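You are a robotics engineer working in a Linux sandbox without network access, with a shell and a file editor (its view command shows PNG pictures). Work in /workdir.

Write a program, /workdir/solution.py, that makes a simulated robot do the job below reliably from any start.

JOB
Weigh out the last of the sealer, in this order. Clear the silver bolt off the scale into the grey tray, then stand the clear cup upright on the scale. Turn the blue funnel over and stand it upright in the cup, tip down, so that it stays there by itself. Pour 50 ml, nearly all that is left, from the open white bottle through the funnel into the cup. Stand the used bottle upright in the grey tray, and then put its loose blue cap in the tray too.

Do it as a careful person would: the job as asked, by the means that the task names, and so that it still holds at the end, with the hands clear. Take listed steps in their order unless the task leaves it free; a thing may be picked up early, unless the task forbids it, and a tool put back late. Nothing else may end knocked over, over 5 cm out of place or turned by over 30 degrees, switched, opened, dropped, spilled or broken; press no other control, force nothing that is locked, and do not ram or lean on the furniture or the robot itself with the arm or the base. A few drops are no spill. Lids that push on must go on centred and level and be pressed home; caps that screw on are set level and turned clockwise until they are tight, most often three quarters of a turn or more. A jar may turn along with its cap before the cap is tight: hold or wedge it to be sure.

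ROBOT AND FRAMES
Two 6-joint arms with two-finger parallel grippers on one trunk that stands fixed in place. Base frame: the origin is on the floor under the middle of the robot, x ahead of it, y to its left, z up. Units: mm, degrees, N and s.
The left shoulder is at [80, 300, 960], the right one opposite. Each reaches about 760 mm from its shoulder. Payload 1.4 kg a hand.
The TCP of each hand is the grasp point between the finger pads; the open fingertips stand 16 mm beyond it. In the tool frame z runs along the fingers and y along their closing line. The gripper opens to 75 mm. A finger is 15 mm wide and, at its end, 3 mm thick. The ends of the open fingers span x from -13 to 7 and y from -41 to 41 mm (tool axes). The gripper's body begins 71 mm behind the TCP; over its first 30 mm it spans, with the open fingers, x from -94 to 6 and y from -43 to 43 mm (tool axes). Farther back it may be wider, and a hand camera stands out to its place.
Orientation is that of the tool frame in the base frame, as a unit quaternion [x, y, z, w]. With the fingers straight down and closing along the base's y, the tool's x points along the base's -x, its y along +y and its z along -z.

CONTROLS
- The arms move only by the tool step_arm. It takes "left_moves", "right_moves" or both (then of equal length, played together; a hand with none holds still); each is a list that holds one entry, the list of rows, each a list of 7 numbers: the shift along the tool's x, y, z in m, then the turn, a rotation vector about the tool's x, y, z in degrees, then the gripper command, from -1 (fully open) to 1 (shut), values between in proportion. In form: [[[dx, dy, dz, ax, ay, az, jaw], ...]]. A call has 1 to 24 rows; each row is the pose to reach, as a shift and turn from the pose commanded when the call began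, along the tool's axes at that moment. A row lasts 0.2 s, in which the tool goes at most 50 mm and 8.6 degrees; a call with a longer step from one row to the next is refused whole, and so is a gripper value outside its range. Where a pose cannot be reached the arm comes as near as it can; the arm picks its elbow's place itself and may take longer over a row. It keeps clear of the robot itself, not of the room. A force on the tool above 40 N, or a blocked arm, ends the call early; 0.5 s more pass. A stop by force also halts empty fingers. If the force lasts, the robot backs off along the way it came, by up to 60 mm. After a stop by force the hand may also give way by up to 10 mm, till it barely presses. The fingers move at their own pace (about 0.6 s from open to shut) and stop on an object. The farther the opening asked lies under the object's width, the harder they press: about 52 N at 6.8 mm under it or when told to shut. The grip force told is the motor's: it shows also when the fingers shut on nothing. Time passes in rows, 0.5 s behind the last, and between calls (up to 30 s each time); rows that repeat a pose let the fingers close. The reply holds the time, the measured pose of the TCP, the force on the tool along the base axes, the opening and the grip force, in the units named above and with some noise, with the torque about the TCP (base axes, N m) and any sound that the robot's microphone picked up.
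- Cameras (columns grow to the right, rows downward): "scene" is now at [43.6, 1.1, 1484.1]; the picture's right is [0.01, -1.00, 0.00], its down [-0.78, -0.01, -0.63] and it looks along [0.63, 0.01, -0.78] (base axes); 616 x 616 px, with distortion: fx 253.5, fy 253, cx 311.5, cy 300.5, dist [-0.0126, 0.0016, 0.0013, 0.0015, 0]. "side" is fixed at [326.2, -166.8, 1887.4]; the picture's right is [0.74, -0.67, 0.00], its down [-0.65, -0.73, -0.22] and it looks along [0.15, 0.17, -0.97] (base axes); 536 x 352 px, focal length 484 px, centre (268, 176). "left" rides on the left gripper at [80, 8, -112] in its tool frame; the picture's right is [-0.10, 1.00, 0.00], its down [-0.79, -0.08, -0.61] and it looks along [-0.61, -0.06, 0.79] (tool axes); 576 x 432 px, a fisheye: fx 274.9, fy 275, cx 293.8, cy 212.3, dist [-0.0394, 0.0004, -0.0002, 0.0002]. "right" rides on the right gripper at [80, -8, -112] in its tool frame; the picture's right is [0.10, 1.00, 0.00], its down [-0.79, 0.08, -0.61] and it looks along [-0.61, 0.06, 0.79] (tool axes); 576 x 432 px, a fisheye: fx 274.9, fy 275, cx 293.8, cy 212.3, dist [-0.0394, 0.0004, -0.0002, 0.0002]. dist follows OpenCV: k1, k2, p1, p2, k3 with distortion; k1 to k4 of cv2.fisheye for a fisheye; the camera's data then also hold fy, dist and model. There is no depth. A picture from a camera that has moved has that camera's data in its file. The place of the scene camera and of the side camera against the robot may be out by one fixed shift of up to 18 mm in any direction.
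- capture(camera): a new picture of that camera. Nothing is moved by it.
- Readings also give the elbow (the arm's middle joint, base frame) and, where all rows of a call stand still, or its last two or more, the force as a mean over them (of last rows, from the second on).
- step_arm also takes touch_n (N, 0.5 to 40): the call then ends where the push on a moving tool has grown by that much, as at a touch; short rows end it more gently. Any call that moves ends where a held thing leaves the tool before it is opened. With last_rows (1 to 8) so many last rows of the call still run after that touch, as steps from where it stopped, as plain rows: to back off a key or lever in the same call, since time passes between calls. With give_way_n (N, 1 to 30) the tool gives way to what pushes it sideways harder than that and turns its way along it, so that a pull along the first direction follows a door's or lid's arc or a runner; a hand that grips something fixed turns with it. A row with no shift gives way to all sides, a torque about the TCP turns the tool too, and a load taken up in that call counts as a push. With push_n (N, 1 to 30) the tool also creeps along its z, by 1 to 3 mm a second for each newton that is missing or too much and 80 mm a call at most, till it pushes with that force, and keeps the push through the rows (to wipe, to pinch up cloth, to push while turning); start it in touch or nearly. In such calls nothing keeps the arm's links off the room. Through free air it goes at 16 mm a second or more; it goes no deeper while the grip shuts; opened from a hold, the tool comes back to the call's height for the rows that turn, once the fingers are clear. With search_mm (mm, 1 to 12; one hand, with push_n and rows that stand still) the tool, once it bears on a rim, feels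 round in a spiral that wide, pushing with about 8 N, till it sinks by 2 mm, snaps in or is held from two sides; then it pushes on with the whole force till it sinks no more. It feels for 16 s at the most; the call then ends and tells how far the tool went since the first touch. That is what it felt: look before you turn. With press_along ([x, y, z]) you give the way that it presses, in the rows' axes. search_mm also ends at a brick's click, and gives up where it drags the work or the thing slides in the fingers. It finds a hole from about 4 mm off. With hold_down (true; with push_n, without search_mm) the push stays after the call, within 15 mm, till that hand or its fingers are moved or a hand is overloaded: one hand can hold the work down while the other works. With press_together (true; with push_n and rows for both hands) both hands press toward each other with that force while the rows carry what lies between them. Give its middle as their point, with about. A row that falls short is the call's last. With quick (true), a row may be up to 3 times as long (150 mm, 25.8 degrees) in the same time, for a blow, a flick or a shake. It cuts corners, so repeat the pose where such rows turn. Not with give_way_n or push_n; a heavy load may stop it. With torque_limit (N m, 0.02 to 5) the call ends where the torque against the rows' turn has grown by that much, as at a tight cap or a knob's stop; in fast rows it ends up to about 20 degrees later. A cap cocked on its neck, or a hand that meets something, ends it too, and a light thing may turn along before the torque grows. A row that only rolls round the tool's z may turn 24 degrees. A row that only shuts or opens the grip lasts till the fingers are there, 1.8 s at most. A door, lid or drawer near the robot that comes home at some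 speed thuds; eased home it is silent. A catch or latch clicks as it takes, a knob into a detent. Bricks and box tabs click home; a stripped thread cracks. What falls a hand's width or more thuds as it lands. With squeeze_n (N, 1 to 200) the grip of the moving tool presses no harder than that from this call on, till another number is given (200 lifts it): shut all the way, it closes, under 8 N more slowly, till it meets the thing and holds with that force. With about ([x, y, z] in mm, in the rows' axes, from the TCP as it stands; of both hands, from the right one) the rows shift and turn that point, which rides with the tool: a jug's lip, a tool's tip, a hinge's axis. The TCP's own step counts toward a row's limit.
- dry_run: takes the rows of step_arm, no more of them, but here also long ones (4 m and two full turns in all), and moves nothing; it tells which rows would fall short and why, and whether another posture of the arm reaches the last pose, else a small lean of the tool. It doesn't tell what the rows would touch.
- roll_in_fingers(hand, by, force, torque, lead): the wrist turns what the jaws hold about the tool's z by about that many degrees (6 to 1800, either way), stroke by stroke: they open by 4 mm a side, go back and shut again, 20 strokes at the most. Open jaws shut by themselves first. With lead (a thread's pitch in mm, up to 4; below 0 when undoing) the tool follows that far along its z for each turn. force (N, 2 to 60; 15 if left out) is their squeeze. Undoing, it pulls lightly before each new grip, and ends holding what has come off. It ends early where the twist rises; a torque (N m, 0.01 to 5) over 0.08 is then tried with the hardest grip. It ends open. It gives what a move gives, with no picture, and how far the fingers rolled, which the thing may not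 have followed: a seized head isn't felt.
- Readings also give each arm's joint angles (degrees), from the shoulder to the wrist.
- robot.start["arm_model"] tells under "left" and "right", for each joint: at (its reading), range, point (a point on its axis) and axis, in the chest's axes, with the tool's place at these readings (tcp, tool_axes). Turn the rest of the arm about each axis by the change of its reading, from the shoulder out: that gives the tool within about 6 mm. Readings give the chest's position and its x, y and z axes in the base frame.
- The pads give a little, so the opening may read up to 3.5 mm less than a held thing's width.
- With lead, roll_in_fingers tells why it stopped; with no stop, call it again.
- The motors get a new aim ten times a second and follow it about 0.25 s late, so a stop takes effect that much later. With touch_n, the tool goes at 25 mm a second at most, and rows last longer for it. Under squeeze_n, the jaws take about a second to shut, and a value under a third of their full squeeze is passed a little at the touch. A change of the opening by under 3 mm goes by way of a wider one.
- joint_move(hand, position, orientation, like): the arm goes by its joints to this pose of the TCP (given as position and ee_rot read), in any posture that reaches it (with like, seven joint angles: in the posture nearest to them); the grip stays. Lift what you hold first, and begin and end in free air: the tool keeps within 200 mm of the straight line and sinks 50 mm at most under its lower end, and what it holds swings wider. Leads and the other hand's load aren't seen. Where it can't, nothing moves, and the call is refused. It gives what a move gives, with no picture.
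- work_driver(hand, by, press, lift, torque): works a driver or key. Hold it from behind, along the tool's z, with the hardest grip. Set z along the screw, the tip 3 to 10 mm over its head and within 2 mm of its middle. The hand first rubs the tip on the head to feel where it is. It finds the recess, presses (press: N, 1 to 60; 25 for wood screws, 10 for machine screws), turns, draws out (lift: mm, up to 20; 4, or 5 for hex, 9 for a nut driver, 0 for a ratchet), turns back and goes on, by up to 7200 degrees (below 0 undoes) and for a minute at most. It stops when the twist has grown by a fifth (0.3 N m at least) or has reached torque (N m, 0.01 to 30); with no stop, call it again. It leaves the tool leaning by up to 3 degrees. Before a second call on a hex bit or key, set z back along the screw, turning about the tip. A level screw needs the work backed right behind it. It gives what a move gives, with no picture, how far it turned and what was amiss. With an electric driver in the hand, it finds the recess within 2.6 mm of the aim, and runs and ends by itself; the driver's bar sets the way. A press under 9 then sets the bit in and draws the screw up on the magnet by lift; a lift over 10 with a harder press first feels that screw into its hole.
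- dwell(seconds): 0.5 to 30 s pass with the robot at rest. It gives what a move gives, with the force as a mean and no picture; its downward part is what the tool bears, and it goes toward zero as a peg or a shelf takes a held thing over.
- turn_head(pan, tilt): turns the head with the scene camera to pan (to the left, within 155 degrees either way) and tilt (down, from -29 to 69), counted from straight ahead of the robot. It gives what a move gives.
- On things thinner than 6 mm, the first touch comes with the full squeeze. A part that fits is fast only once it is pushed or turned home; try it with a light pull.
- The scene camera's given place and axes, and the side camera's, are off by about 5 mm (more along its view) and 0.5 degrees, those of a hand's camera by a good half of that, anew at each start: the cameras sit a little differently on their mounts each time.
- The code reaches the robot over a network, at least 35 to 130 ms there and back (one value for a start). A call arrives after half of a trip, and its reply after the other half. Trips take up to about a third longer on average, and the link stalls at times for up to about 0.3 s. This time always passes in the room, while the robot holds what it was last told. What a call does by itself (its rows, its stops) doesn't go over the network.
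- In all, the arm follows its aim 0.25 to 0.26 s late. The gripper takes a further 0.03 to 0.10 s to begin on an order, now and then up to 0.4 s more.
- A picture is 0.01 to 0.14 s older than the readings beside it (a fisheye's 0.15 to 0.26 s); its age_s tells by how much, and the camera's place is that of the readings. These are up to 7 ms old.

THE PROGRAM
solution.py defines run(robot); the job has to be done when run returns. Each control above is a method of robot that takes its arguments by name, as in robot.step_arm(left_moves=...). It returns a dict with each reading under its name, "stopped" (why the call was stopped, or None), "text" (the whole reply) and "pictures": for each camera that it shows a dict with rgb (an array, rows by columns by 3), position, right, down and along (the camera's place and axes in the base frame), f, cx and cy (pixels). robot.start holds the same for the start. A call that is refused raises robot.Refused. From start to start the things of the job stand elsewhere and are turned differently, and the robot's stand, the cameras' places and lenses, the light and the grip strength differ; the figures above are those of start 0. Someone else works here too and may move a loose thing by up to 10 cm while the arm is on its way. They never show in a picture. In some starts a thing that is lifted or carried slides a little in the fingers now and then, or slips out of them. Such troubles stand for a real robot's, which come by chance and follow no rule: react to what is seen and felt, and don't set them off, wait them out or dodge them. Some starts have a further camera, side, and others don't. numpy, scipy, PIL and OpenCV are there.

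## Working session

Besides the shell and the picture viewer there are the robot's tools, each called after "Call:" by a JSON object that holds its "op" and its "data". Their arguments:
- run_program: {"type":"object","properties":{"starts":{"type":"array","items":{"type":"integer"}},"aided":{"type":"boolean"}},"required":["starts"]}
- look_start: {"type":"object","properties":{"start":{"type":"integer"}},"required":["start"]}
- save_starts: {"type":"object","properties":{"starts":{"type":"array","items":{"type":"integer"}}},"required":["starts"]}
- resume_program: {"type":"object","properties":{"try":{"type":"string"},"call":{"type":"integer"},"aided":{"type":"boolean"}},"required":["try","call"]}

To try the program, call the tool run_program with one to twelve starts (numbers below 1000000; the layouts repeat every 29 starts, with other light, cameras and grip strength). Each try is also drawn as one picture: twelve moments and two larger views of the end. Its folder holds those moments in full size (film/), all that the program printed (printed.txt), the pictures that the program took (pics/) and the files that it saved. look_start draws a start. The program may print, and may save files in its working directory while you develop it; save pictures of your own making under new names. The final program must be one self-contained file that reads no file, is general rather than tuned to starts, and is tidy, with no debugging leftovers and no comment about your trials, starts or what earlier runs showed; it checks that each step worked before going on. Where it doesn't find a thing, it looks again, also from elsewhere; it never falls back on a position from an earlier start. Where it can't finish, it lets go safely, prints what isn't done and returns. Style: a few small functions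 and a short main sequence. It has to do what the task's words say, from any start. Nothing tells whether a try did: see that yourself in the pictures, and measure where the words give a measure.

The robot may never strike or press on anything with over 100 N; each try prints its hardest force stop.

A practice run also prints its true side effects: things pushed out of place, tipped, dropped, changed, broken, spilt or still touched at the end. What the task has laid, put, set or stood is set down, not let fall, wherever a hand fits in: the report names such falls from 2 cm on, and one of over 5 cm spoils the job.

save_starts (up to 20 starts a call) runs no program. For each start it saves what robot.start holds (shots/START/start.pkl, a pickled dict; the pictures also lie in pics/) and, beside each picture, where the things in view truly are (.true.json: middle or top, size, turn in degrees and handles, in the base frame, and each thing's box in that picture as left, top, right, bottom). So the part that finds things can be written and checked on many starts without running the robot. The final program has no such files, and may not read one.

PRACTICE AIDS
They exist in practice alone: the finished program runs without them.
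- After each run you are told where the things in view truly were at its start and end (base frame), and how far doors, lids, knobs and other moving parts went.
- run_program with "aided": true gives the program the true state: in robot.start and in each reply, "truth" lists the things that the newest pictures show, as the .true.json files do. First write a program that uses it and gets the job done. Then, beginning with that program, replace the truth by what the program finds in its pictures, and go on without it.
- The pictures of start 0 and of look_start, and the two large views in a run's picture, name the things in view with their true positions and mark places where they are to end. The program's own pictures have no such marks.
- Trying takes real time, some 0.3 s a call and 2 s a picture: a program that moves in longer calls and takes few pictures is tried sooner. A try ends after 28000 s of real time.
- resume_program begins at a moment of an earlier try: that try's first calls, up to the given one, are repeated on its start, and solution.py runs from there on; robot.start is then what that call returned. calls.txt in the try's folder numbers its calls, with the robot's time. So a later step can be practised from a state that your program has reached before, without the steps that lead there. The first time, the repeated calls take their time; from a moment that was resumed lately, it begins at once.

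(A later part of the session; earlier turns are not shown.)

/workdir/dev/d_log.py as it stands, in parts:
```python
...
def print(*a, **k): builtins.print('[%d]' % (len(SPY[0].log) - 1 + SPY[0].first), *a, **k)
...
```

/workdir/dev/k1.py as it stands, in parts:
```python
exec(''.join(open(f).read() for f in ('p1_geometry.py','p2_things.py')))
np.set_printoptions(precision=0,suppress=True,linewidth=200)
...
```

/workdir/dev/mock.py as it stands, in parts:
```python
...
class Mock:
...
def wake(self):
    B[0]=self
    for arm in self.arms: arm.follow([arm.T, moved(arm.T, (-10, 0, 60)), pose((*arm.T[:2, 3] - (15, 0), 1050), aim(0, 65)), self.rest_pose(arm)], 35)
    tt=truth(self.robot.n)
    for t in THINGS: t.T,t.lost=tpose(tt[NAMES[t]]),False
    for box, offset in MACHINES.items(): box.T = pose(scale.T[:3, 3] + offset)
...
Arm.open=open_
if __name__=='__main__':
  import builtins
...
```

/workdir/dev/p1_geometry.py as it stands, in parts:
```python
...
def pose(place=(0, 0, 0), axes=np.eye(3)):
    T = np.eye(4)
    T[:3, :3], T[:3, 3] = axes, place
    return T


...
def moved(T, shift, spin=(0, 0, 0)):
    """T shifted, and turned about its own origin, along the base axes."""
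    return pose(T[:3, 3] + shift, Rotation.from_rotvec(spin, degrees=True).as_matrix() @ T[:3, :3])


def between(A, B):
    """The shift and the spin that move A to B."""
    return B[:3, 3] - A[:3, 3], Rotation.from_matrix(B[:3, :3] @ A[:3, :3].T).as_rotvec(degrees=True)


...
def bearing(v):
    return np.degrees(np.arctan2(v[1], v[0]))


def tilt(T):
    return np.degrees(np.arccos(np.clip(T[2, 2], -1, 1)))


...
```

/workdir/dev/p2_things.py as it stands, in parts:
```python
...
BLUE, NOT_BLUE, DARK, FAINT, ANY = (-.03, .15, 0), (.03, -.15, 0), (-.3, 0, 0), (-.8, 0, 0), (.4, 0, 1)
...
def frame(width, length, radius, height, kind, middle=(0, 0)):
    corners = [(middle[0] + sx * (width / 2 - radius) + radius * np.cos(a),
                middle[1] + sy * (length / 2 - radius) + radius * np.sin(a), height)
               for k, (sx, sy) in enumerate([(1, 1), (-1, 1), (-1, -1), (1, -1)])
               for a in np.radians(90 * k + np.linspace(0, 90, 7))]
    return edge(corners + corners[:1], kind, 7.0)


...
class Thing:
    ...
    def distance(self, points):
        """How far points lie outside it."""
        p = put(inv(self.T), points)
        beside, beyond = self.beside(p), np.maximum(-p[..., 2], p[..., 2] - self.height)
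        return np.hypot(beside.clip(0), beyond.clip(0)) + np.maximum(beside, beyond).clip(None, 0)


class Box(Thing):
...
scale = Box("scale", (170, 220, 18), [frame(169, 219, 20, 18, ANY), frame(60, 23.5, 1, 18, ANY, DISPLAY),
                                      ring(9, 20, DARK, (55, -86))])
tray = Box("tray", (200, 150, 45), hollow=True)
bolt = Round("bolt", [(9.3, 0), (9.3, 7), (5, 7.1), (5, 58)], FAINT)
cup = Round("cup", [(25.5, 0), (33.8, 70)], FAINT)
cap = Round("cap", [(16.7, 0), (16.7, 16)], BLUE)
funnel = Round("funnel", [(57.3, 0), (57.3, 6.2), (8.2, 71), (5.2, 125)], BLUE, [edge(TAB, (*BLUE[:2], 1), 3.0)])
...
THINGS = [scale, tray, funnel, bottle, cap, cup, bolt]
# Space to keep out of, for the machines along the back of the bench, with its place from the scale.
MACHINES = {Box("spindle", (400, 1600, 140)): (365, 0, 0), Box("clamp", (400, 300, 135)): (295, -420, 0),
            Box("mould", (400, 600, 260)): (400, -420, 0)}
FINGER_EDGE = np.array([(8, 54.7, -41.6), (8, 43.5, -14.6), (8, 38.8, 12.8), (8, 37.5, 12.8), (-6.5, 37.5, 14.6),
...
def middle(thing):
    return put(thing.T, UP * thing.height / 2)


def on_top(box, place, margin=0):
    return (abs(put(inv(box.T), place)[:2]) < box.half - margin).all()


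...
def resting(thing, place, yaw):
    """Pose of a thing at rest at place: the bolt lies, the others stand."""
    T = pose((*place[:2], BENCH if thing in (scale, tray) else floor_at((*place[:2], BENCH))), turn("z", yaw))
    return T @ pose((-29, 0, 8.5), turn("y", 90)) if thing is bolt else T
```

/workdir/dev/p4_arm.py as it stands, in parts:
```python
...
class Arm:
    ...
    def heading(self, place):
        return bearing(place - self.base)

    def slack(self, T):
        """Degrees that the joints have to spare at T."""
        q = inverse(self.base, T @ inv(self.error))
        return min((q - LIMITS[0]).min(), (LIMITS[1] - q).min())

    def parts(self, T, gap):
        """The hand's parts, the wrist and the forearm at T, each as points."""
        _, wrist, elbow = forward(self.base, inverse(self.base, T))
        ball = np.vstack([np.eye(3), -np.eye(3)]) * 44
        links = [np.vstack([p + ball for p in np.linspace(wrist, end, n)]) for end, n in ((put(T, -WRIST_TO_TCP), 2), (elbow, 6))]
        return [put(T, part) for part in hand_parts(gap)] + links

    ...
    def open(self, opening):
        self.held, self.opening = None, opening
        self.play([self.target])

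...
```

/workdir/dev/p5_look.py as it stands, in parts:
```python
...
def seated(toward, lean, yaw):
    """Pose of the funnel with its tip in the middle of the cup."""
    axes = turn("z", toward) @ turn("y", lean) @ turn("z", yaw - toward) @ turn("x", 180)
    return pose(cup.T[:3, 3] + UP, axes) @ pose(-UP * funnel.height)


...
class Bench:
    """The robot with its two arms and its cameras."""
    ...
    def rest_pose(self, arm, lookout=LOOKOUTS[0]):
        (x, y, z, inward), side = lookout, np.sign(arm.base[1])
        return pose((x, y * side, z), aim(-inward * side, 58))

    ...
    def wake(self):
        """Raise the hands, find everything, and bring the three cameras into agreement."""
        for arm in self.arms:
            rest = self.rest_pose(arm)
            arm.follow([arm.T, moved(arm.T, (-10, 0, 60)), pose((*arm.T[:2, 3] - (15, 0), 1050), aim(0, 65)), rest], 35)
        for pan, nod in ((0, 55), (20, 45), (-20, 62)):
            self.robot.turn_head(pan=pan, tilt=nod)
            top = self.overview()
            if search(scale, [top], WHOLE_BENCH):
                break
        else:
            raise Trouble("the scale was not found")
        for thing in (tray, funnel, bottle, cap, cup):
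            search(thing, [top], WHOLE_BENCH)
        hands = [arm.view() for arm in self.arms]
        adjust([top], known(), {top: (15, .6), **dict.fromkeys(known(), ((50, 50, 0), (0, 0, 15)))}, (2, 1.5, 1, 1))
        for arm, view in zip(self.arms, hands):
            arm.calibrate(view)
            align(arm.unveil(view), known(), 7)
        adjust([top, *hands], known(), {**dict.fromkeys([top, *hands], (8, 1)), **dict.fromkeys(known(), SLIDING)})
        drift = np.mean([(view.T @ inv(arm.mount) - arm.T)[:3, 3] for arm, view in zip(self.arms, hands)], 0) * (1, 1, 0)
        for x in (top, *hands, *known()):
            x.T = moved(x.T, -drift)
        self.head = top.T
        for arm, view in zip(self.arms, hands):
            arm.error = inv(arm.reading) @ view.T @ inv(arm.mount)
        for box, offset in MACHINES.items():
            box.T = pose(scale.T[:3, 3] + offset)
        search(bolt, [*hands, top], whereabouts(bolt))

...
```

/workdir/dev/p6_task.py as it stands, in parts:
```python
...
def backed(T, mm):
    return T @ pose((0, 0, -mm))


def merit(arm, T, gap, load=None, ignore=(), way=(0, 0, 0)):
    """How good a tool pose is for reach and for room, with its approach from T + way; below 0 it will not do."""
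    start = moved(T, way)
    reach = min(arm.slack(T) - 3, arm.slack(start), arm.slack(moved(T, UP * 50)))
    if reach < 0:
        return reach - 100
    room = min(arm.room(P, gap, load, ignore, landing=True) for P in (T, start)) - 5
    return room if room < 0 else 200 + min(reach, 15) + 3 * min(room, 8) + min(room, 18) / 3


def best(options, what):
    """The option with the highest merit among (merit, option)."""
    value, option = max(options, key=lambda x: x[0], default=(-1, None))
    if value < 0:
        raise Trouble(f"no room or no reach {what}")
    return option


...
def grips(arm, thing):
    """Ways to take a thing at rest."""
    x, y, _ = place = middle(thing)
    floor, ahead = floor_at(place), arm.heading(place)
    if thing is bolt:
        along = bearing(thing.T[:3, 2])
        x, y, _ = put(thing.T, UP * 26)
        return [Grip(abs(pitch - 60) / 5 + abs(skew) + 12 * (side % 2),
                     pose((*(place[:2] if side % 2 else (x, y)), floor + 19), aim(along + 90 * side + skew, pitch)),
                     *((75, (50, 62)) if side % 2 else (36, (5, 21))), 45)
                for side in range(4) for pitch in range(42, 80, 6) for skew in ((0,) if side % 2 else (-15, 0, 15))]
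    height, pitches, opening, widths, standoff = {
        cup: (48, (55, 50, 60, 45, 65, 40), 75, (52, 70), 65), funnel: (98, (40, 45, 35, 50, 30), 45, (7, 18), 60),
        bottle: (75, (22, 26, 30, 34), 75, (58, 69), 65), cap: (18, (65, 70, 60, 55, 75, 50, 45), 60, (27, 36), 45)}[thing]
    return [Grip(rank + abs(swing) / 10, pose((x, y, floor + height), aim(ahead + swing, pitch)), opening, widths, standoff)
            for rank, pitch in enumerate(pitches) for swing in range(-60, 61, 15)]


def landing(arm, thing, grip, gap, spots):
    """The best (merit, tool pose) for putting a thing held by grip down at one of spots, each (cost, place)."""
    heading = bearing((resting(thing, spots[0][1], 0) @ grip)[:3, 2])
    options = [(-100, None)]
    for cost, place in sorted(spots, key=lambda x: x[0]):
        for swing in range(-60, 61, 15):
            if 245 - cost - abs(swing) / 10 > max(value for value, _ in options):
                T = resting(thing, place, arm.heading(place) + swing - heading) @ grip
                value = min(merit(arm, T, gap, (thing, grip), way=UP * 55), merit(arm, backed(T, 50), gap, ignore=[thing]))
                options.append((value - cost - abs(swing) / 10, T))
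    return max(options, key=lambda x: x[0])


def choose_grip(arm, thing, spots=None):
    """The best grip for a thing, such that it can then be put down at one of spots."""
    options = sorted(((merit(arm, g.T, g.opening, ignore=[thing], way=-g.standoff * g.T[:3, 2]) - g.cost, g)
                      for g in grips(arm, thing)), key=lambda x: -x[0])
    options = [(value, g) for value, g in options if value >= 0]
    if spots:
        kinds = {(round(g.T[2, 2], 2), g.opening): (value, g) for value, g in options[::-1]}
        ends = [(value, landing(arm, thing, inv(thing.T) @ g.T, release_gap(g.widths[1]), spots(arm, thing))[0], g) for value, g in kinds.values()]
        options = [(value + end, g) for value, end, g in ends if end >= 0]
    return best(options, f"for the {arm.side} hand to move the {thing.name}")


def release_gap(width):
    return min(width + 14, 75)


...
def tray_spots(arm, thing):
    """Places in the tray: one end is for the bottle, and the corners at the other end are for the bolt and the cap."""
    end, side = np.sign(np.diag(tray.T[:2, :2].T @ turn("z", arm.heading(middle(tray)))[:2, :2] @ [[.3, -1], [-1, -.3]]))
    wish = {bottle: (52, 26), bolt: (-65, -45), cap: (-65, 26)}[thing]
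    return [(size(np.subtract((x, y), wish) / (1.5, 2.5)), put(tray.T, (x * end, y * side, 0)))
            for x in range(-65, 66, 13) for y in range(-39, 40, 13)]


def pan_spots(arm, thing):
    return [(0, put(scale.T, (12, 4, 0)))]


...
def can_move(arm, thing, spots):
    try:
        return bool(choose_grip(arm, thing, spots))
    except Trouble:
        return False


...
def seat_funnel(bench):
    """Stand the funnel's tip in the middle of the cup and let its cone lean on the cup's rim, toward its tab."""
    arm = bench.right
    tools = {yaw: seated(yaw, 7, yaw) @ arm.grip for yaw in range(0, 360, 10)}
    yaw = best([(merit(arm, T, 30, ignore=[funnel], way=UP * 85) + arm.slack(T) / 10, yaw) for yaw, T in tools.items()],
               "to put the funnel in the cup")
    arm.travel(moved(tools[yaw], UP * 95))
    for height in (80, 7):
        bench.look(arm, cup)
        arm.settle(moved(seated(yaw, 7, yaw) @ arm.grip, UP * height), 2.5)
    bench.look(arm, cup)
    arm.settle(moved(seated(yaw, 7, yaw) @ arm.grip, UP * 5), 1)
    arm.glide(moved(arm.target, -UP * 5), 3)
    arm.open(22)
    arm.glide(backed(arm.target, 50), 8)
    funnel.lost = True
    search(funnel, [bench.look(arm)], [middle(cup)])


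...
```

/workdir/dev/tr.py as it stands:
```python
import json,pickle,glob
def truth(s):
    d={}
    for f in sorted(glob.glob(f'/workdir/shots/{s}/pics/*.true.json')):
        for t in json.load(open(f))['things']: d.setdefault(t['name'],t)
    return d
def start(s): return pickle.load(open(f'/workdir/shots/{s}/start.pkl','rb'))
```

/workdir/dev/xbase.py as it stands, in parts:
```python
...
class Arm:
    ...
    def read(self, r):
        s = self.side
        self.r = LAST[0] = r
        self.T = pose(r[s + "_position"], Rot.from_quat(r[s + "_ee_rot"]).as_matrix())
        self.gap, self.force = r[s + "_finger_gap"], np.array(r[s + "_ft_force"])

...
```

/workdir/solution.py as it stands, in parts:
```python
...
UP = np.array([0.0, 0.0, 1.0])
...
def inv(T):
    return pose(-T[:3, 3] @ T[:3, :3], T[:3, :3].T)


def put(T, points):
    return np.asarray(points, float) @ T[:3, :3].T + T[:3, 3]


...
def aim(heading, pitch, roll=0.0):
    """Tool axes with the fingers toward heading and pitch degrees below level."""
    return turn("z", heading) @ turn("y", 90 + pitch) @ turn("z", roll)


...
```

View /workdir/dev/a.png

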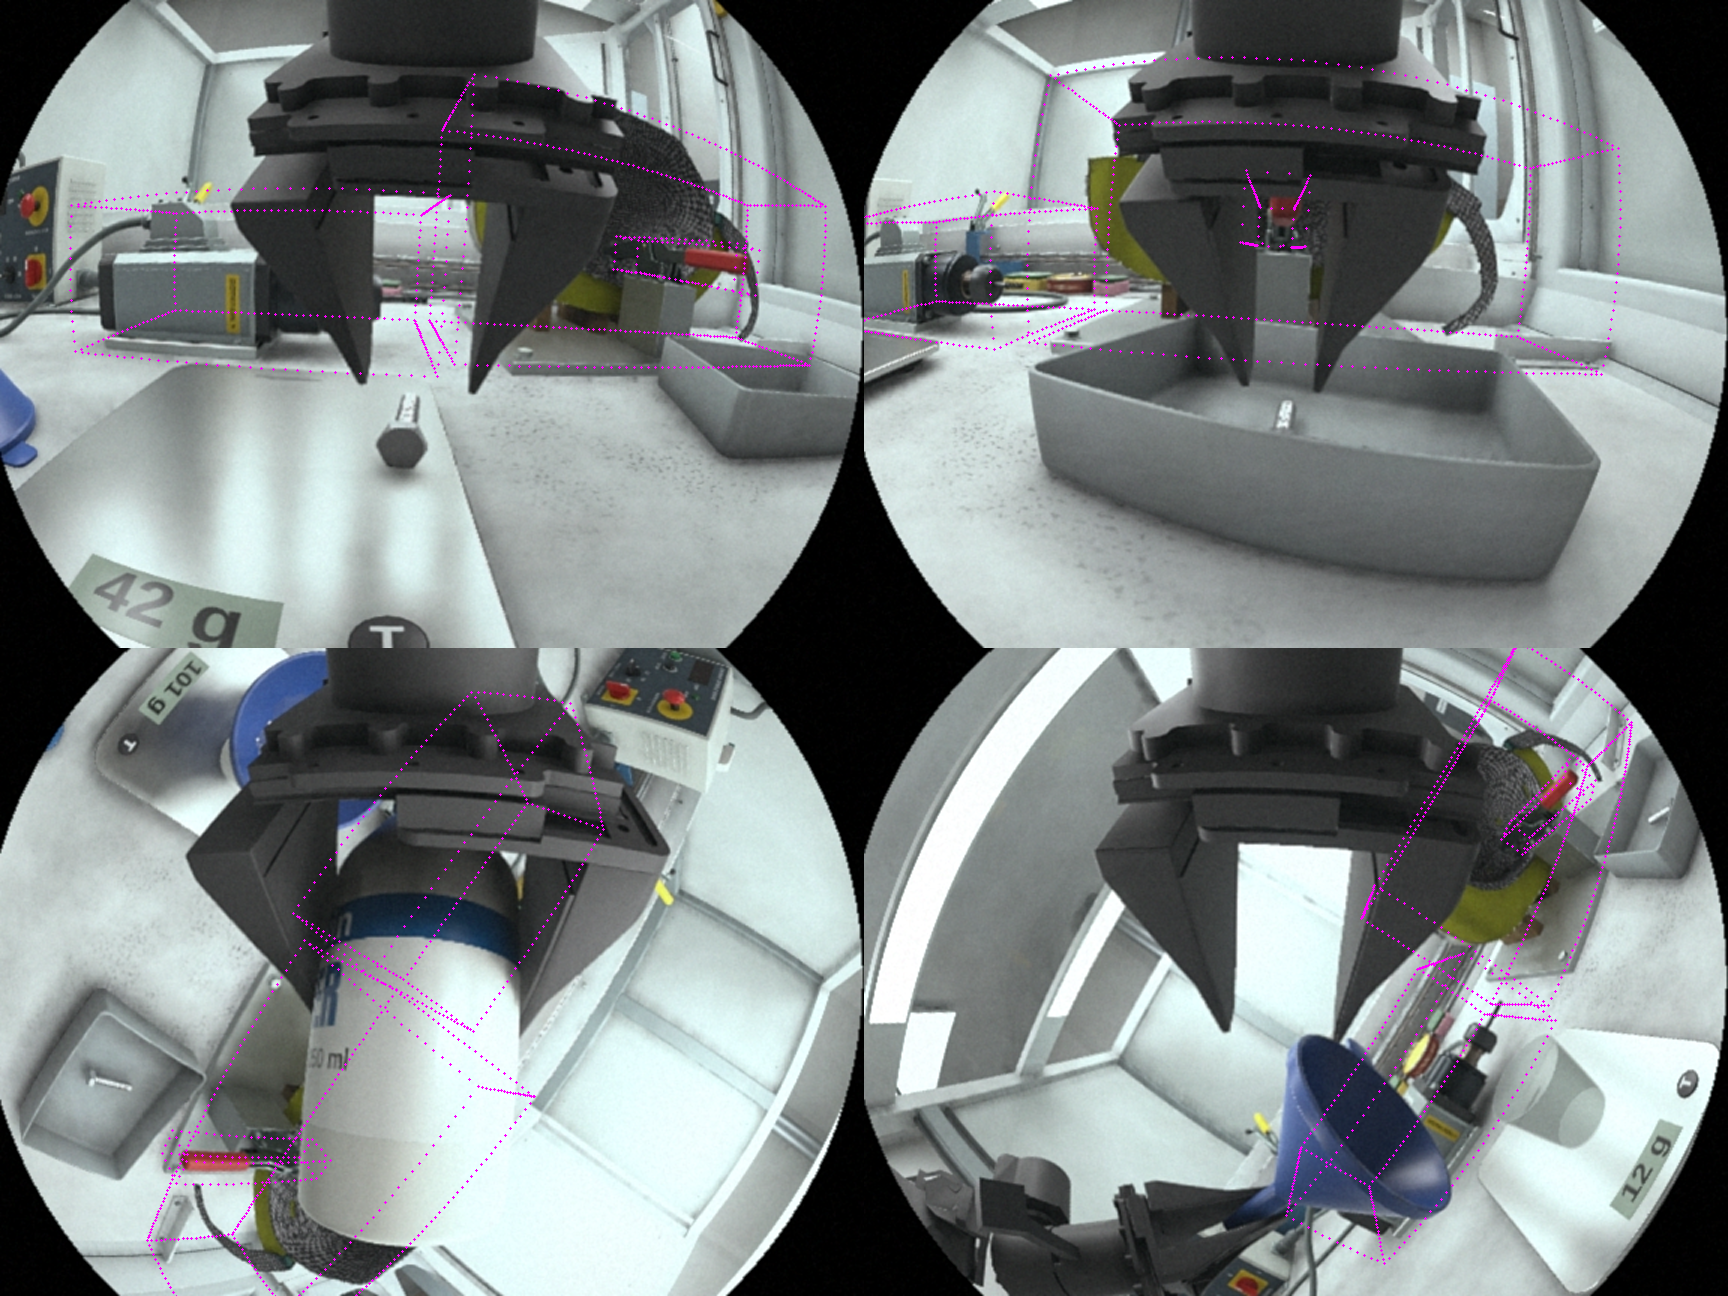

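```bash
cd /workdir/dev; python3 - <<'E'
s=open('p2_things.py').read()
s=s.replace('''Box("clamp", (400, 300, 135)): (295, -420, 0)''','''Box("clamp", (400, 40, 135)): (295, -347, 0)''').replace("(400, -420, 0)}","(390, -420, 0)}")
open('p2_things.py','w').write(s)
s=open('p6_task.py').read()
a=s.index("def merit("); b=s.index("def best(")
s=s[:a]+'''def merit(arm, T, gap, load=None, ignore=(), ways=()):
    """How good a tool pose is for reach and for room, with the shifts that lead to it; below 0 it will not do."""
    poses = [T] + [moved(T, way) for way in ways]
    reach, room = min(arm.slack(T) - 3, *map(arm.slack, poses[1:] + [moved(T, UP * 50)])), 18
    for P in poses:
        if min(reach, room) >= 0:
            room = min(room, arm.room(P, gap, load, ignore, landing=True) - 5)
    return -1 if min(reach, room) < 0 else 200 + min(reach, 15) + 3 * min(room, 8) + room / 3


'''+s[b:]
s=s.replace('''                value = min(merit(arm, T, gap, (thing, grip), way=UP * 55), merit(arm, backed(T, 50), gap, ignore=[thing]))
''','''                value = merit(arm, T, gap, (thing, grip), ways=[UP * 30, UP * 60])
                if value >= 0:
                    value = min(value, merit(arm, backed(T, 55), gap, ignore=[thing], ways=[25 * T[:3, 2]]))
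''').replace("way=-g.standoff * g.T[:3, 2]","ways=[-g.standoff * g.T[:3, 2]]").replace("way=UP * 85","ways=[UP * 85]")
s=s.replace("for swing in range(-60, 61, 15):\n            if 245","for swing in range(-75, 76, 15):\n            if 245").replace("(65, 70, 60, 55, 75, 50, 45)","(66, 74, 58, 82, 50)")
open('p6_task.py','w').write(s)
E
cat > m2.py <<'E'
exec(open('mock.py').read().split("if __name__")[0])
import builtins
for n in eval(sys.argv[1]):
    rng=np.random.default_rng(n); b=Bench(Mock(n%29)); b.wake(); o=[]; t0=time.time()
    if n>=29:
        for t in (tray,bolt,bottle,cap):
            m=middle(t); T0=t.T
            while 1:
                t.T=resting(t,m+rng.uniform(-1,1,3)*(50 if t is tray else 70),bearing(T0[:3,0])+rng.uniform(-15,15) if t is tray else rng.uniform(0,360))
                pts=put(t.T,t.skin if t is not tray else frame(200,150,8,5,ANY)[:,:3])
                if all(x.distance(pts).min()>3 for x in (*THINGS,*list(MACHINES)[::2]) if x is not t and (t,x)!=(bolt,scale) and (t,x.name)!=(tray,'spindle')) and (t is tray or not on_top(tray,middle(t))) and (t is bolt)==on_top(scale,middle(t),15) and middle(t)[0]>290: break
    for t in (bolt,bottle,cap):
        try:
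            arm=b.right
            if not can_move(arm,t,tray_spots):
                o.append('RELAY')
                h=arm if can_move(arm,t,bench_spots) else b.left; sp=pan_spots if t is bolt else bench_spots; g=choose_grip(h,t,sp); G=inv(t.T)@g.T
                t.T=landing(h,t,G,release_gap(np.mean(g.widths)),sp(h,t))[1]@inv(G); o.append(h.side)
            g=choose_grip(arm,t,tray_spots); G=inv(t.T)@g.T; gap=release_gap(np.mean(g.widths))
            v,T=landing(arm,t,G,gap,tray_spots(arm,t)); r=arm.room(T,gap,(t,G),landing=True); r0=arm.room(g.T,g.opening,ignore=[t],landing=True); t.T=T@inv(G)
            o.append(f'{t.name} p{tilt(T)-90:.0f} w{g.opening} r{r0:.0f}>{r:.0f} s{arm.slack(g.T):.0f}>{arm.slack(T):.0f} {put(inv(tray.T),middle(t))[:2]}')
        except Trouble as e: o.append('TROUBLE '+t.name); break
        if t is bolt: cup.T=resting(cup,pan_spots(0,0)[0][1],0); funnel.T=seated(0,8,0)
    builtins.print(n,' '.join(o),'%.0fs'%(time.time()-t0),flush=True)
E
export OMP_NUM_THREADS=1; timeout 400 python3 m2.py "range(0,29,2)" > o1 & timeout 400 python3 m2.py "range(1,29,2)" > o2; wait; sort -n o1 o2
```

```text
   slack right -1.0084757365381165 [ 488. -300.  950.]
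   slack right -1.0172439187262938 [ 486. -301.  948.]
0 bolt p48 w36 r23>15 s32>29 [-39.  13.] bottle p26 w75 r31>11 s26>60 [ 52. -26.] cap p66 w60 r21>9 s60>20 [-52. -39.] 7s
1 bolt p54 w75 r23>14 s35>43 [-39.  26.] bottle p30 w75 r40>12 s18>55 [ 52. -26.] cap p66 w60 r21>10 s65>37 [-52. -26.] 5s
2 bolt p42 w36 r14>12 s15>39 [-52.  26.] bottle p30 w75 r40>11 s22>70 [ 52. -26.] cap p66 w60 r21>9 s60>29 [-52. -39.] 4s
3 bolt p54 w36 r23>15 s52>73 [52. 13.] bottle p26 w75 r31>11 s18>43 [-52.  26.] RELAY right TROUBLE cap 18s
4 bolt p42 w36 r24>17 s24>54 [-52.  13.] bottle p34 w75 r50>11 s17>44 [ 52. -26.] cap p74 w60 r22>10 s52>55 [-52. -39.] 8s
5 bolt p48 w36 r23>16 s32>62 [-52.   0.] bottle p30 w75 r40>12 s21>43 [ 52. -26.] RELAY right TROUBLE cap 11s
6 bolt p48 w36 r23>13 s41>62 [-52. -13.] bottle p22 w75 r21>11 s18>53 [ 52. -26.] RELAY right TROUBLE cap 10s
7 RELAY left TROUBLE bolt 0s
8 bolt p42 w36 r14>13 s19>64 [-39.  13.] bottle p30 w75 r40>15 s24>43 [39.  0.] cap p66 w60 r21>8 s65>58 [-65. -26.] 8s
9 RELAY left bolt p42 w75 r24>13 s18>67 [ 39. -13.] bottle p26 w75 r31>11 s28>57 [-52.  26.] cap p66 w60 r21>10 s61>43 [52. 26.] 4s
10 bolt p42 w36 r24>15 s34>44 [ 26. -26.] bottle p34 w75 r35>11 s35>53 [-52.  26.] cap p74 w60 r22>9 s52>44 [65. 26.] 13s
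11 bolt p60 w36 r23>15 s30>34 [52. -0.] bottle p26 w75 r31>12 s28>61 [-52.  26.] RELAY right TROUBLE cap 8s
12 bolt p48 w36 r23>18 s26>37 [-52.   0.] bottle p22 w75 r21>11 s27>54 [ 52. -26.] RELAY right TROUBLE cap 7s
13 bolt p42 w75 r24>15 s38>71 [ 39. -13.] bottle p34 w75 r50>11 s22>59 [-52.  26.] cap p74 w60 r22>10 s46>38 [52. 39.] 5s
14 bolt p54 w36 r23>15 s30>30 [ 52. -26.] bottle p34 w75 r50>11 s22>60 [-52.  26.] cap p66 w60 r21>8 s66>33 [52. 39.] 5s
15 bolt p42 w36 r24>11 s71>62 [-52.  13.] bottle p30 w75 r40>11 s22>57 [ 52. -26.] cap p66 w60 r21>6 s63>61 [-52. -39.] 14s
16 bolt p42 w75 r14>14 s21>69 [-39.  13.] bottle p22 w75 r21>11 s31>38 [ 52. -26.] cap p66 w60 r21>8 s61>59 [-52. -26.] 6s
17 bolt p42 w36 r14>17 s24>31 [-52.  13.] bottle p26 w75 r31>11 s25>65 [ 52. -26.] cap p58 w60 r22>7 s69>23 [-39. -39.] 7s
18 RELAY left TROUBLE bolt 0s
19 RELAY left bolt p42 w36 r24>13 s21>75 [ 26. -26.] bottle p30 w75 r40>11 s23>55 [-52.  26.] cap p66 w60 r21>8 s65>56 [65. 26.] 7s
20 bolt p60 w36 r23>16 s41>46 [ 52. -26.] bottle p22 w75 r21>11 s19>33 [-52.  26.] cap p66 w60 r21>10 s55>51 [52. 26.] 5s
21 RELAY left bolt p42 w36 r24>17 s20>66 [ 39. -13.] bottle p34 w75 r50>11 s24>70 [-52.  26.] cap p66 w60 r21>7 s61>46 [52. 39.] 7s
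22 bolt p42 w36 r14>15 s15>54 [ 39. -26.] bottle p26 w75 r31>11 s29>59 [-52.  26.] cap p66 w60 r21>9 s65>41 [52. 39.] 5s
23 bolt p48 w75 r23>15 s37>67 [-39.  13.] bottle p34 w75 r50>11 s19>45 [ 52. -26.] cap p66 w60 r21>11 s55>45 [-39. -39.] 11s
24 bolt p48 w36 r23>11 s33>59 [-52.  26.] bottle p22 w75 r21>20 s22>25 [39. 13.] cap p66 w60 r21>9 s63>64 [-65. -26.] 15s
25 bolt p42 w36 r24>13 s20>44 [ 52. -26.] bottle p34 w75 r50>11 s21>69 [-52.  26.] cap p66 w60 r21>9 s66>46 [52. 39.] 13s
26 RELAY left bolt p42 w36 r24>13 s19>69 [ 39. -26.] bottle p26 w75 r31>12 s23>63 [-13.  26.] cap p50 w60 r22>6 s55>75 [52. 26.] 16s
27 bolt p54 w36 r23>14 s56>73 [-26. -13.] bottle p30 w75 r40>11 s26>35 [ 52. -26.] RELAY right TROUBLE cap 23s
28 RELAY left bolt p48 w75 r23>12 s34>59 [26. -0.] bottle p22 w75 r21>11 s20>44 [-52.  26.] cap p66 w60 r21>11 s65>43 [39. 39.] 8s
```

```bash
cd /workdir/dev; python3 - <<'E'
s=open('p6_task.py').read()
s=s.replace('''one end is for the bottle, and the corners at the other end are for the bolt and the cap.''','''the corners on its near side are for the bottle and the cap, its far side is for the bolt.''')
s=s.replace("bolt: (-65, -45), cap: (-65, 26)","bolt: (0, -45), cap: (-60, 13)").replace("wish) / (1.5, 2.5))","wish)) / 1.5")
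s=s.replace('''    return [(0, put(scale.T, (12, 4, 0)))]''','''    """The cup goes about in the middle of the pan; the bolt to its near right, where either hand can reach it."""
    return [(0, put(scale.T, (35, -35, 0) if thing is bolt else (12, 4, 0)))]''')
open('p6_task.py','w').write(s)
for f in ('p5_look.py','mock.py'):
    s=open(f).read()
    s=s.replace("[arm.T, moved(arm.T, (-10, 0, 60)), pose((*arm.T[:2, 3] - (15, 0), 1050), aim(0, 65)),","[arm.T, moved(arm.T, UP * 45, (0, -4, 0)), pose((*arm.T[:2, 3], 1060), aim(0, 65)),")
    open(f,'w').write(s)
s=open('m2.py').read()
s=s.replace("    if n>=29:\n","""    for arm in b.arms:
        T0=Mock(n%29).T[arm.side]; W=[T0, moved(T0, UP * 45, (0, -4, 0)), pose((*T0[:2, 3], 1060), aim(0, 65)),b.rest_pose(arm)]
        rs=[arm.room(moved(A,*k*np.array(between(A,C))),75) for A,C in zip(W,W[1:]) for k in np.linspace(0,1,12)]
        if min(rs)<30: o.append('wake %.0f/%.0f'%(rs[0],min(rs)))
    if n>=29:
""")
open('m2.py','w').write(s)
E
export OMP_NUM_THREADS=1; timeout 550 python3 m2.py "range(0,87,2)" > o1 & timeout 550 python3 m2.py "range(1,87,2)" > o2; wait; sort -n o1 o2 | awk '$1<29 || /TROUBLE/' | sed 's/ s[0-9]*>[0-9]*//g; s/bottle/bot/'; wc -l o1 o2
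```

```text
0 bolt p48 w36 r23>22 [-13.  13.] bot p26 w75 r31>11 [ 52. -26.] cap p66 w60 r21>8 [-52. -39.] 8s
1 wake 23/23 bolt p54 w75 r23>14 [ 0. 39.] bot p30 w75 r40>12 [ 52. -26.] cap p66 w60 r21>10 [-52. -13.] 4s
2 wake 9/9 bolt p42 w36 r14>16 [-13.  26.] bot p30 w75 r40>11 [ 52. -26.] cap p58 w60 r22>8 [-52. -13.] 5s
3 bolt p42 w36 r17>14 [-13. -26.] bot p26 w75 r31>9 [-52.  26.] cap p50 w60 r22>13 [52. 13.] 16s
4 wake 10/10 bolt p42 w36 r24>15 [ 0. 26.] bot p34 w75 r50>11 [ 52. -26.] cap p66 w60 r21>14 [-52. -13.] 4s
5 bolt p48 w36 r23>13 [ 0. 26.] bot p30 w75 r40>12 [ 52. -26.] cap p50 w60 r22>12 [-52. -13.] 7s
6 bolt p48 w36 r23>20 [  0. -13.] bot p22 w75 r21>11 [ 52. -26.] cap p50 w60 r22>11 [-52. -13.] 7s
7 RELAY left bolt p42 w36 r24>16 [ 39. -26.] bot p22 w75 r21>11 [-52.  26.] cap p58 w60 r22>6 [52. 26.] 6s
8 bolt p42 w36 r14>16 [ 0. 26.] bot p26 w75 r31>13 [ 13. -26.] cap p50 w60 r22>8 [-52. -13.] 13s
9 wake 25/25 RELAY left bolt p42 w75 r24>15 [  0. -26.] bot p26 w75 r31>11 [-52.  26.] cap p66 w60 r21>11 [39. 26.] 6s
10 bolt p42 w36 r24>15 [  0. -26.] bot p34 w75 r35>11 [-52.  26.] cap p66 w60 r21>13 [52. 13.] 7s
11 bolt p42 w36 r24>12 [ 26. -13.] bot p26 w75 r31>12 [-52.  26.] cap p66 w60 r21>8 [52. 39.] 11s
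12 bolt p42 w36 r24>14 [-0. 26.] bot p22 w75 r21>11 [ 52. -26.] cap p50 w60 r22>13 [-52. -13.] 4s
13 bolt p42 w75 r24>17 [  0. -26.] bot p34 w75 r50>11 [-52.  26.] cap p66 w60 r21>11 [52. 26.] 6s
14 wake 12/12 bolt p54 w36 r23>15 [  0. -26.] bot p34 w75 r50>11 [-52.  26.] cap p58 w60 r22>10 [52. 13.] 5s
15 wake 29/29 wake 13/13 bolt p48 w36 r23>14 [-13.   0.] bot p30 w75 r40>11 [ 52. -26.] cap p58 w60 r22>13 [-52. -13.] 11s
16 bolt p42 w75 r14>17 [-0. 26.] bot p22 w75 r21>11 [ 52. -26.] cap p66 w60 r21>9 [-52. -13.] 5s
17 bolt p42 w36 r14>15 [-0. 26.] bot p26 w75 r31>11 [ 52. -26.] cap p50 w60 r22>13 [-52. -13.] 3s
18 wake 23/23 wake 20/20 RELAY left bolt p42 w75 r24>17 [  0. -26.] bot p26 w75 r31>11 [-52.  26.] cap p74 w60 r22>11 [65. 13.] 4s
19 RELAY left bolt p54 w36 r23>17 [  0. -26.] bot p30 w75 r40>11 [-52.  26.] cap p74 w60 r22>12 [65. 13.] 5s
20 bolt p48 w36 r23>16 [ -0. -26.] bot p22 w75 r21>11 [-52.  26.] cap p50 w60 r22>11 [52. 13.] 8s
21 RELAY left bolt p48 w36 r23>15 [0. 0.] bot p34 w75 r50>11 [-52.  26.] cap p50 w60 r22>12 [52. 13.] 5s
22 bolt p42 w36 r14>13 [ 13. -13.] bot p26 w75 r31>11 [-52.  26.] cap p66 w60 r21>8 [52. 39.] 8s
23 bolt p48 w75 r23>18 [ 0. 26.] bot p34 w75 r50>11 [ 52. -26.] cap p58 w60 r22>12 [-39. -13.] 7s
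24 wake 27/27 bolt p48 w36 r23>13 [ 0. 26.] bot p22 w75 r21>12 [-13. -26.] RELAY right TROUBLE cap 20s
25 bolt p54 w75 r23>12 [ -0. -39.] bot p34 w75 r50>11 [-52.  26.] cap p74 w60 r22>13 [65. 13.] 6s
26 wake 14/14 RELAY left bolt p48 w36 r23>16 [  0. -26.] bot p26 w75 r31>12 [-13.  26.] cap p50 w60 r22>9 [52. 13.] 10s
27 wake 29/29 bolt p60 w36 r23>19 [ 0. 26.] bot p30 w75 r40>11 [ 52. -26.] RELAY right TROUBLE cap 18s
28 wake 23/23 RELAY left bolt p54 w75 r23>20 [-13. -13.] bot p22 w75 r21>11 [-52.  26.] cap p58 w60 r22>12 [52. 13.] 6s
31 wake 9/9 bolt p42 w36 r23>12 [-39. -13.] bot p22 w75 r21>11 [ 52. -26.] RELAY right TROUBLE cap 7s
40 bolt p42 w75 r24>12 [-13.  13.] bot p22 w75 r21>12 [ 52. -13.] RELAY right TROUBLE cap 21s
46 RELAY TROUBLE bolt 0s
47 wake 23/23 wake 20/20 RELAY TROUBLE bolt 0s
51 RELAY left bolt p42 w36 r24>17 [ 13. -13.] bot p22 w75 r21>9 [-26.  26.] RELAY right TROUBLE cap 11s
55 wake 14/14 RELAY left bolt p42 w36 r24>11 [ 13. -26.] bot p34 w75 r50>10 [26. 26.] RELAY right TROUBLE cap 21s
56 wake 29/29 bolt p60 w36 r23>15 [ 0. 26.] bot p26 w75 r31>11 [ 52. -26.] RELAY right TROUBLE cap 16s
64 RELAY right TROUBLE bolt 4s
69 bolt p42 w36 r24>14 [26. -0.] bot p22 w75 r21>11 [-52.  26.] RELAY right TROUBLE cap 16s
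74 RELAY left TROUBLE bolt 1s
79 bolt p42 w75 r24>6 [-26.  13.] bot p34 w75 r50>5 [-52.  13.] RELAY right TROUBLE cap 16s
84 wake 14/14 RELAY left bolt p60 w36 r20>14 [ 39. -26.] bot p30 w75 r40>10 [26. 26.] RELAY right TROUBLE cap 19s
   44 o1
   43 o2
   87 total
```

```bash
cd /workdir/dev; cat >> m2.py <<'E'
    if len(sys.argv)>2:
        arm=b.right; builtins.print('tray',tray.T[:2,3]-scale.T[:2,3],tray.T[:2,3],bearing(tray.T[:3,0]),arm.heading(middle(tray)),'bolt',bearing(bolt.T[:3,2]))
        for y in range(39,-40,-13):
            row=[]
            for x in range(-65,66,13):
                bb=(-99,'')
                for p in (42,50,58,66,74,82):
                  for sw in range(-75,76,15):
                    pl=put(tray.T,(x,y,20.5)); T=pose(pl,aim(arm.heading(pl)+sw,p))
                    if arm.slack(T)<3 or arm.slack(moved(T,UP*60))<0: continue
                    P=[np.vstack(a) for a in zip(*(arm.parts(W,48) for W in (T,backed(T,30),backed(T,55))))]
                    d=min((t.distance(q).min(),t.name[:3]+str(i)) for t in (tray,bolt,bottle,*MACHINES,cup,funnel) for i,q in enumerate(P))
                    bb=max(bb,(d[0],d[1]+'/%d/%d'%(p,sw)))
                row.append('%3.0f %-11s'%bb)
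            builtins.print(''.join(row))
E
export OMP_NUM_THREADS=1; python3 m2.py "[24]" 1 > o1 & python3 m2.py "[27]" 1 > o2; wait; cat o1 o2
```

```text
24 wake 27/27 bolt p48 w36 r23>13 s33>75 [ 0. 26.] bottle p22 w75 r21>12 s22>47 [-13. -26.] RELAY right TROUBLE cap 27s
tray [  51. -292.] [ 571. -242.] 7.0 6.452133461812562 bolt -170.65285123524072
 -1 tra0/50/-15  1 tra0/58/-75 -1 tra0/50/-75 -0 bot2/82/60  -1 tra0/50/-75 -1 tra0/50/-75 -1 tra0/42/-75 -2 tra0/42/-60 -0 tra0/66/-30 -1 bol1/58/-45 -1 tra0/42/-45
  0 tra0/50/-15  2 tra0/50/-45  2 bol0/50/-75  0 tra0/42/-75 -0 bot1/42/-75 -5 bot1/42/-75 -5 bot1/42/-75-10 bot1/42/-60 -6 bot1/42/-60  1 bot1/50/-45  1 tra5/50/-30
  0 tra1/50/-15  0 tra1/42/-60  1 bol0/42/-60 -1 bot0/42/-75 -9 bot1/42/-75-15 bot1/42/-75-15 bot1/42/-75-22 bot1/42/-60-15 bot1/50/-60 -5 bot1/42/-60 -0 tra0/50/-45
 -0 tra1/50/-15  0 tra1/42/-30 -3 bot0/42/-45 -9 bot2/42/-60-14 bot1/42/-75-23 bot2/50/45 -24 bot3/42/60 -25 bot4/66/45 -21 bot1/42/-60-11 bot1/50/-60 -1 tra0/42/-60
 -0 bot2/50/0   -0 bot1/42/-15 -9 bot0/42/-30-17 bot1/42/-15-20 bot2/42/-45-23 bot2/58/15 -24 bot2/50/45 -25 bot2/42/0  -27 bot0/42/60 -17 bot1/42/-60 -6 bot1/42/-60
 -1 tra1/42/15  -3 bot0/42/0  -12 bot2/42/0  -20 bot2/42/60 -27 bot2/74/30 -21 bot1/42/-60-22 bot2/42/30 -25 bot2/42/15 -27 bot2/50/-15-23 bot1/42/-60-11 bot1/42/-60
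 -1 tra1/42/15  -3 bot1/42/30  -9 bot2/42/30 -17 bot1/42/75 -20 bot2/42/45 -22 bot2/50/0  -22 bot2/50/-45-23 bot3/66/0  -27 bot3/58/0  -20 bot0/50/60 -16 bot1/42/-60
27 wake 29/29 bolt p60 w36 r23>19 s45>66 [ 0. 26.] bottle p30 w75 r40>11 s26>35 [ 52. -26.] RELAY right TROUBLE cap 21s
tray [  21. -357.] [ 541. -357.] -157.0 -6.7450744850164925 bolt 5.656118895230359
 -1 tra1/42/45  -2 tra1/42/45  -1 tra1/42/75  -1 tra1/42/75   1 bot1/58/-75 -0 tra1/66/60   0 tra0/82/-60 -2 bot1/82/-75 -4 bot4/82/-75 -1 tra1/42/75  -2 tra1/42/75 
 -4 cla1/42/45  -3 bot0/42/45  -1 tra5/42/60   1 tra5/50/60   0 tra1/42/75  -3 bot5/82/-45 -3 bot2/82/-60-10 bot4/82/-60-10 bot4/82/-75-12 bot0/82/-15 -8 bot0/42/75 
 -7 cla0/50/-30-10 cla2/58/30  -2 tra5/42/60  -0 cla2/42/75  -7 bot0/42/75  -3 bot2/82/-45-11 bot4/82/-45-16 bot1/82/-60-20 bot4/82/-45-18 bot4/82/-60-15 bot0/42/75 
 -1 tra0/42/-30 -5 cla0/50/-45 -2 bot1/42/-45  1 bot1/42/-75 -9 bot1/82/-45 -8 cla0/82/-30-14 bot0/82/30 -17 bot2/82/-15-22 bot2/82/-15-22 bot2/42/-30-15 bot0/42/75 
 -1 tra0/42/-45  5 tra0/42/-45  5 cla2/42/-60 -2 bot1/58/-75 -6 bot0/82/60 -13 bot4/82/45 -19 bot4/82/15 -22 bot4/82/-15-23 bot2/50/30 -20 bot2/42/75 -17 bot2/42/60 
 -1 tra0/42/-45  4 tra0/42/-60  4 cla2/50/-60 -1 bot5/82/60  -3 bot4/82/60 -12 bot4/82/60 -16 bot4/82/30 -23 bot2/42/0  -20 bot1/42/-30-27 bot2/74/75 -20 bot2/42/-15
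 -1 tra0/50/-75  0 tra0/50/-75  4 cla2/58/-60  0 tra0/42/-75 -2 tra0/82/75  -9 bot0/82/75 -16 bot4/82/45 -22 bot2/50/30 -19 bot1/42/-75-20 bot2/42/-15-18 bot2/42/0  
```

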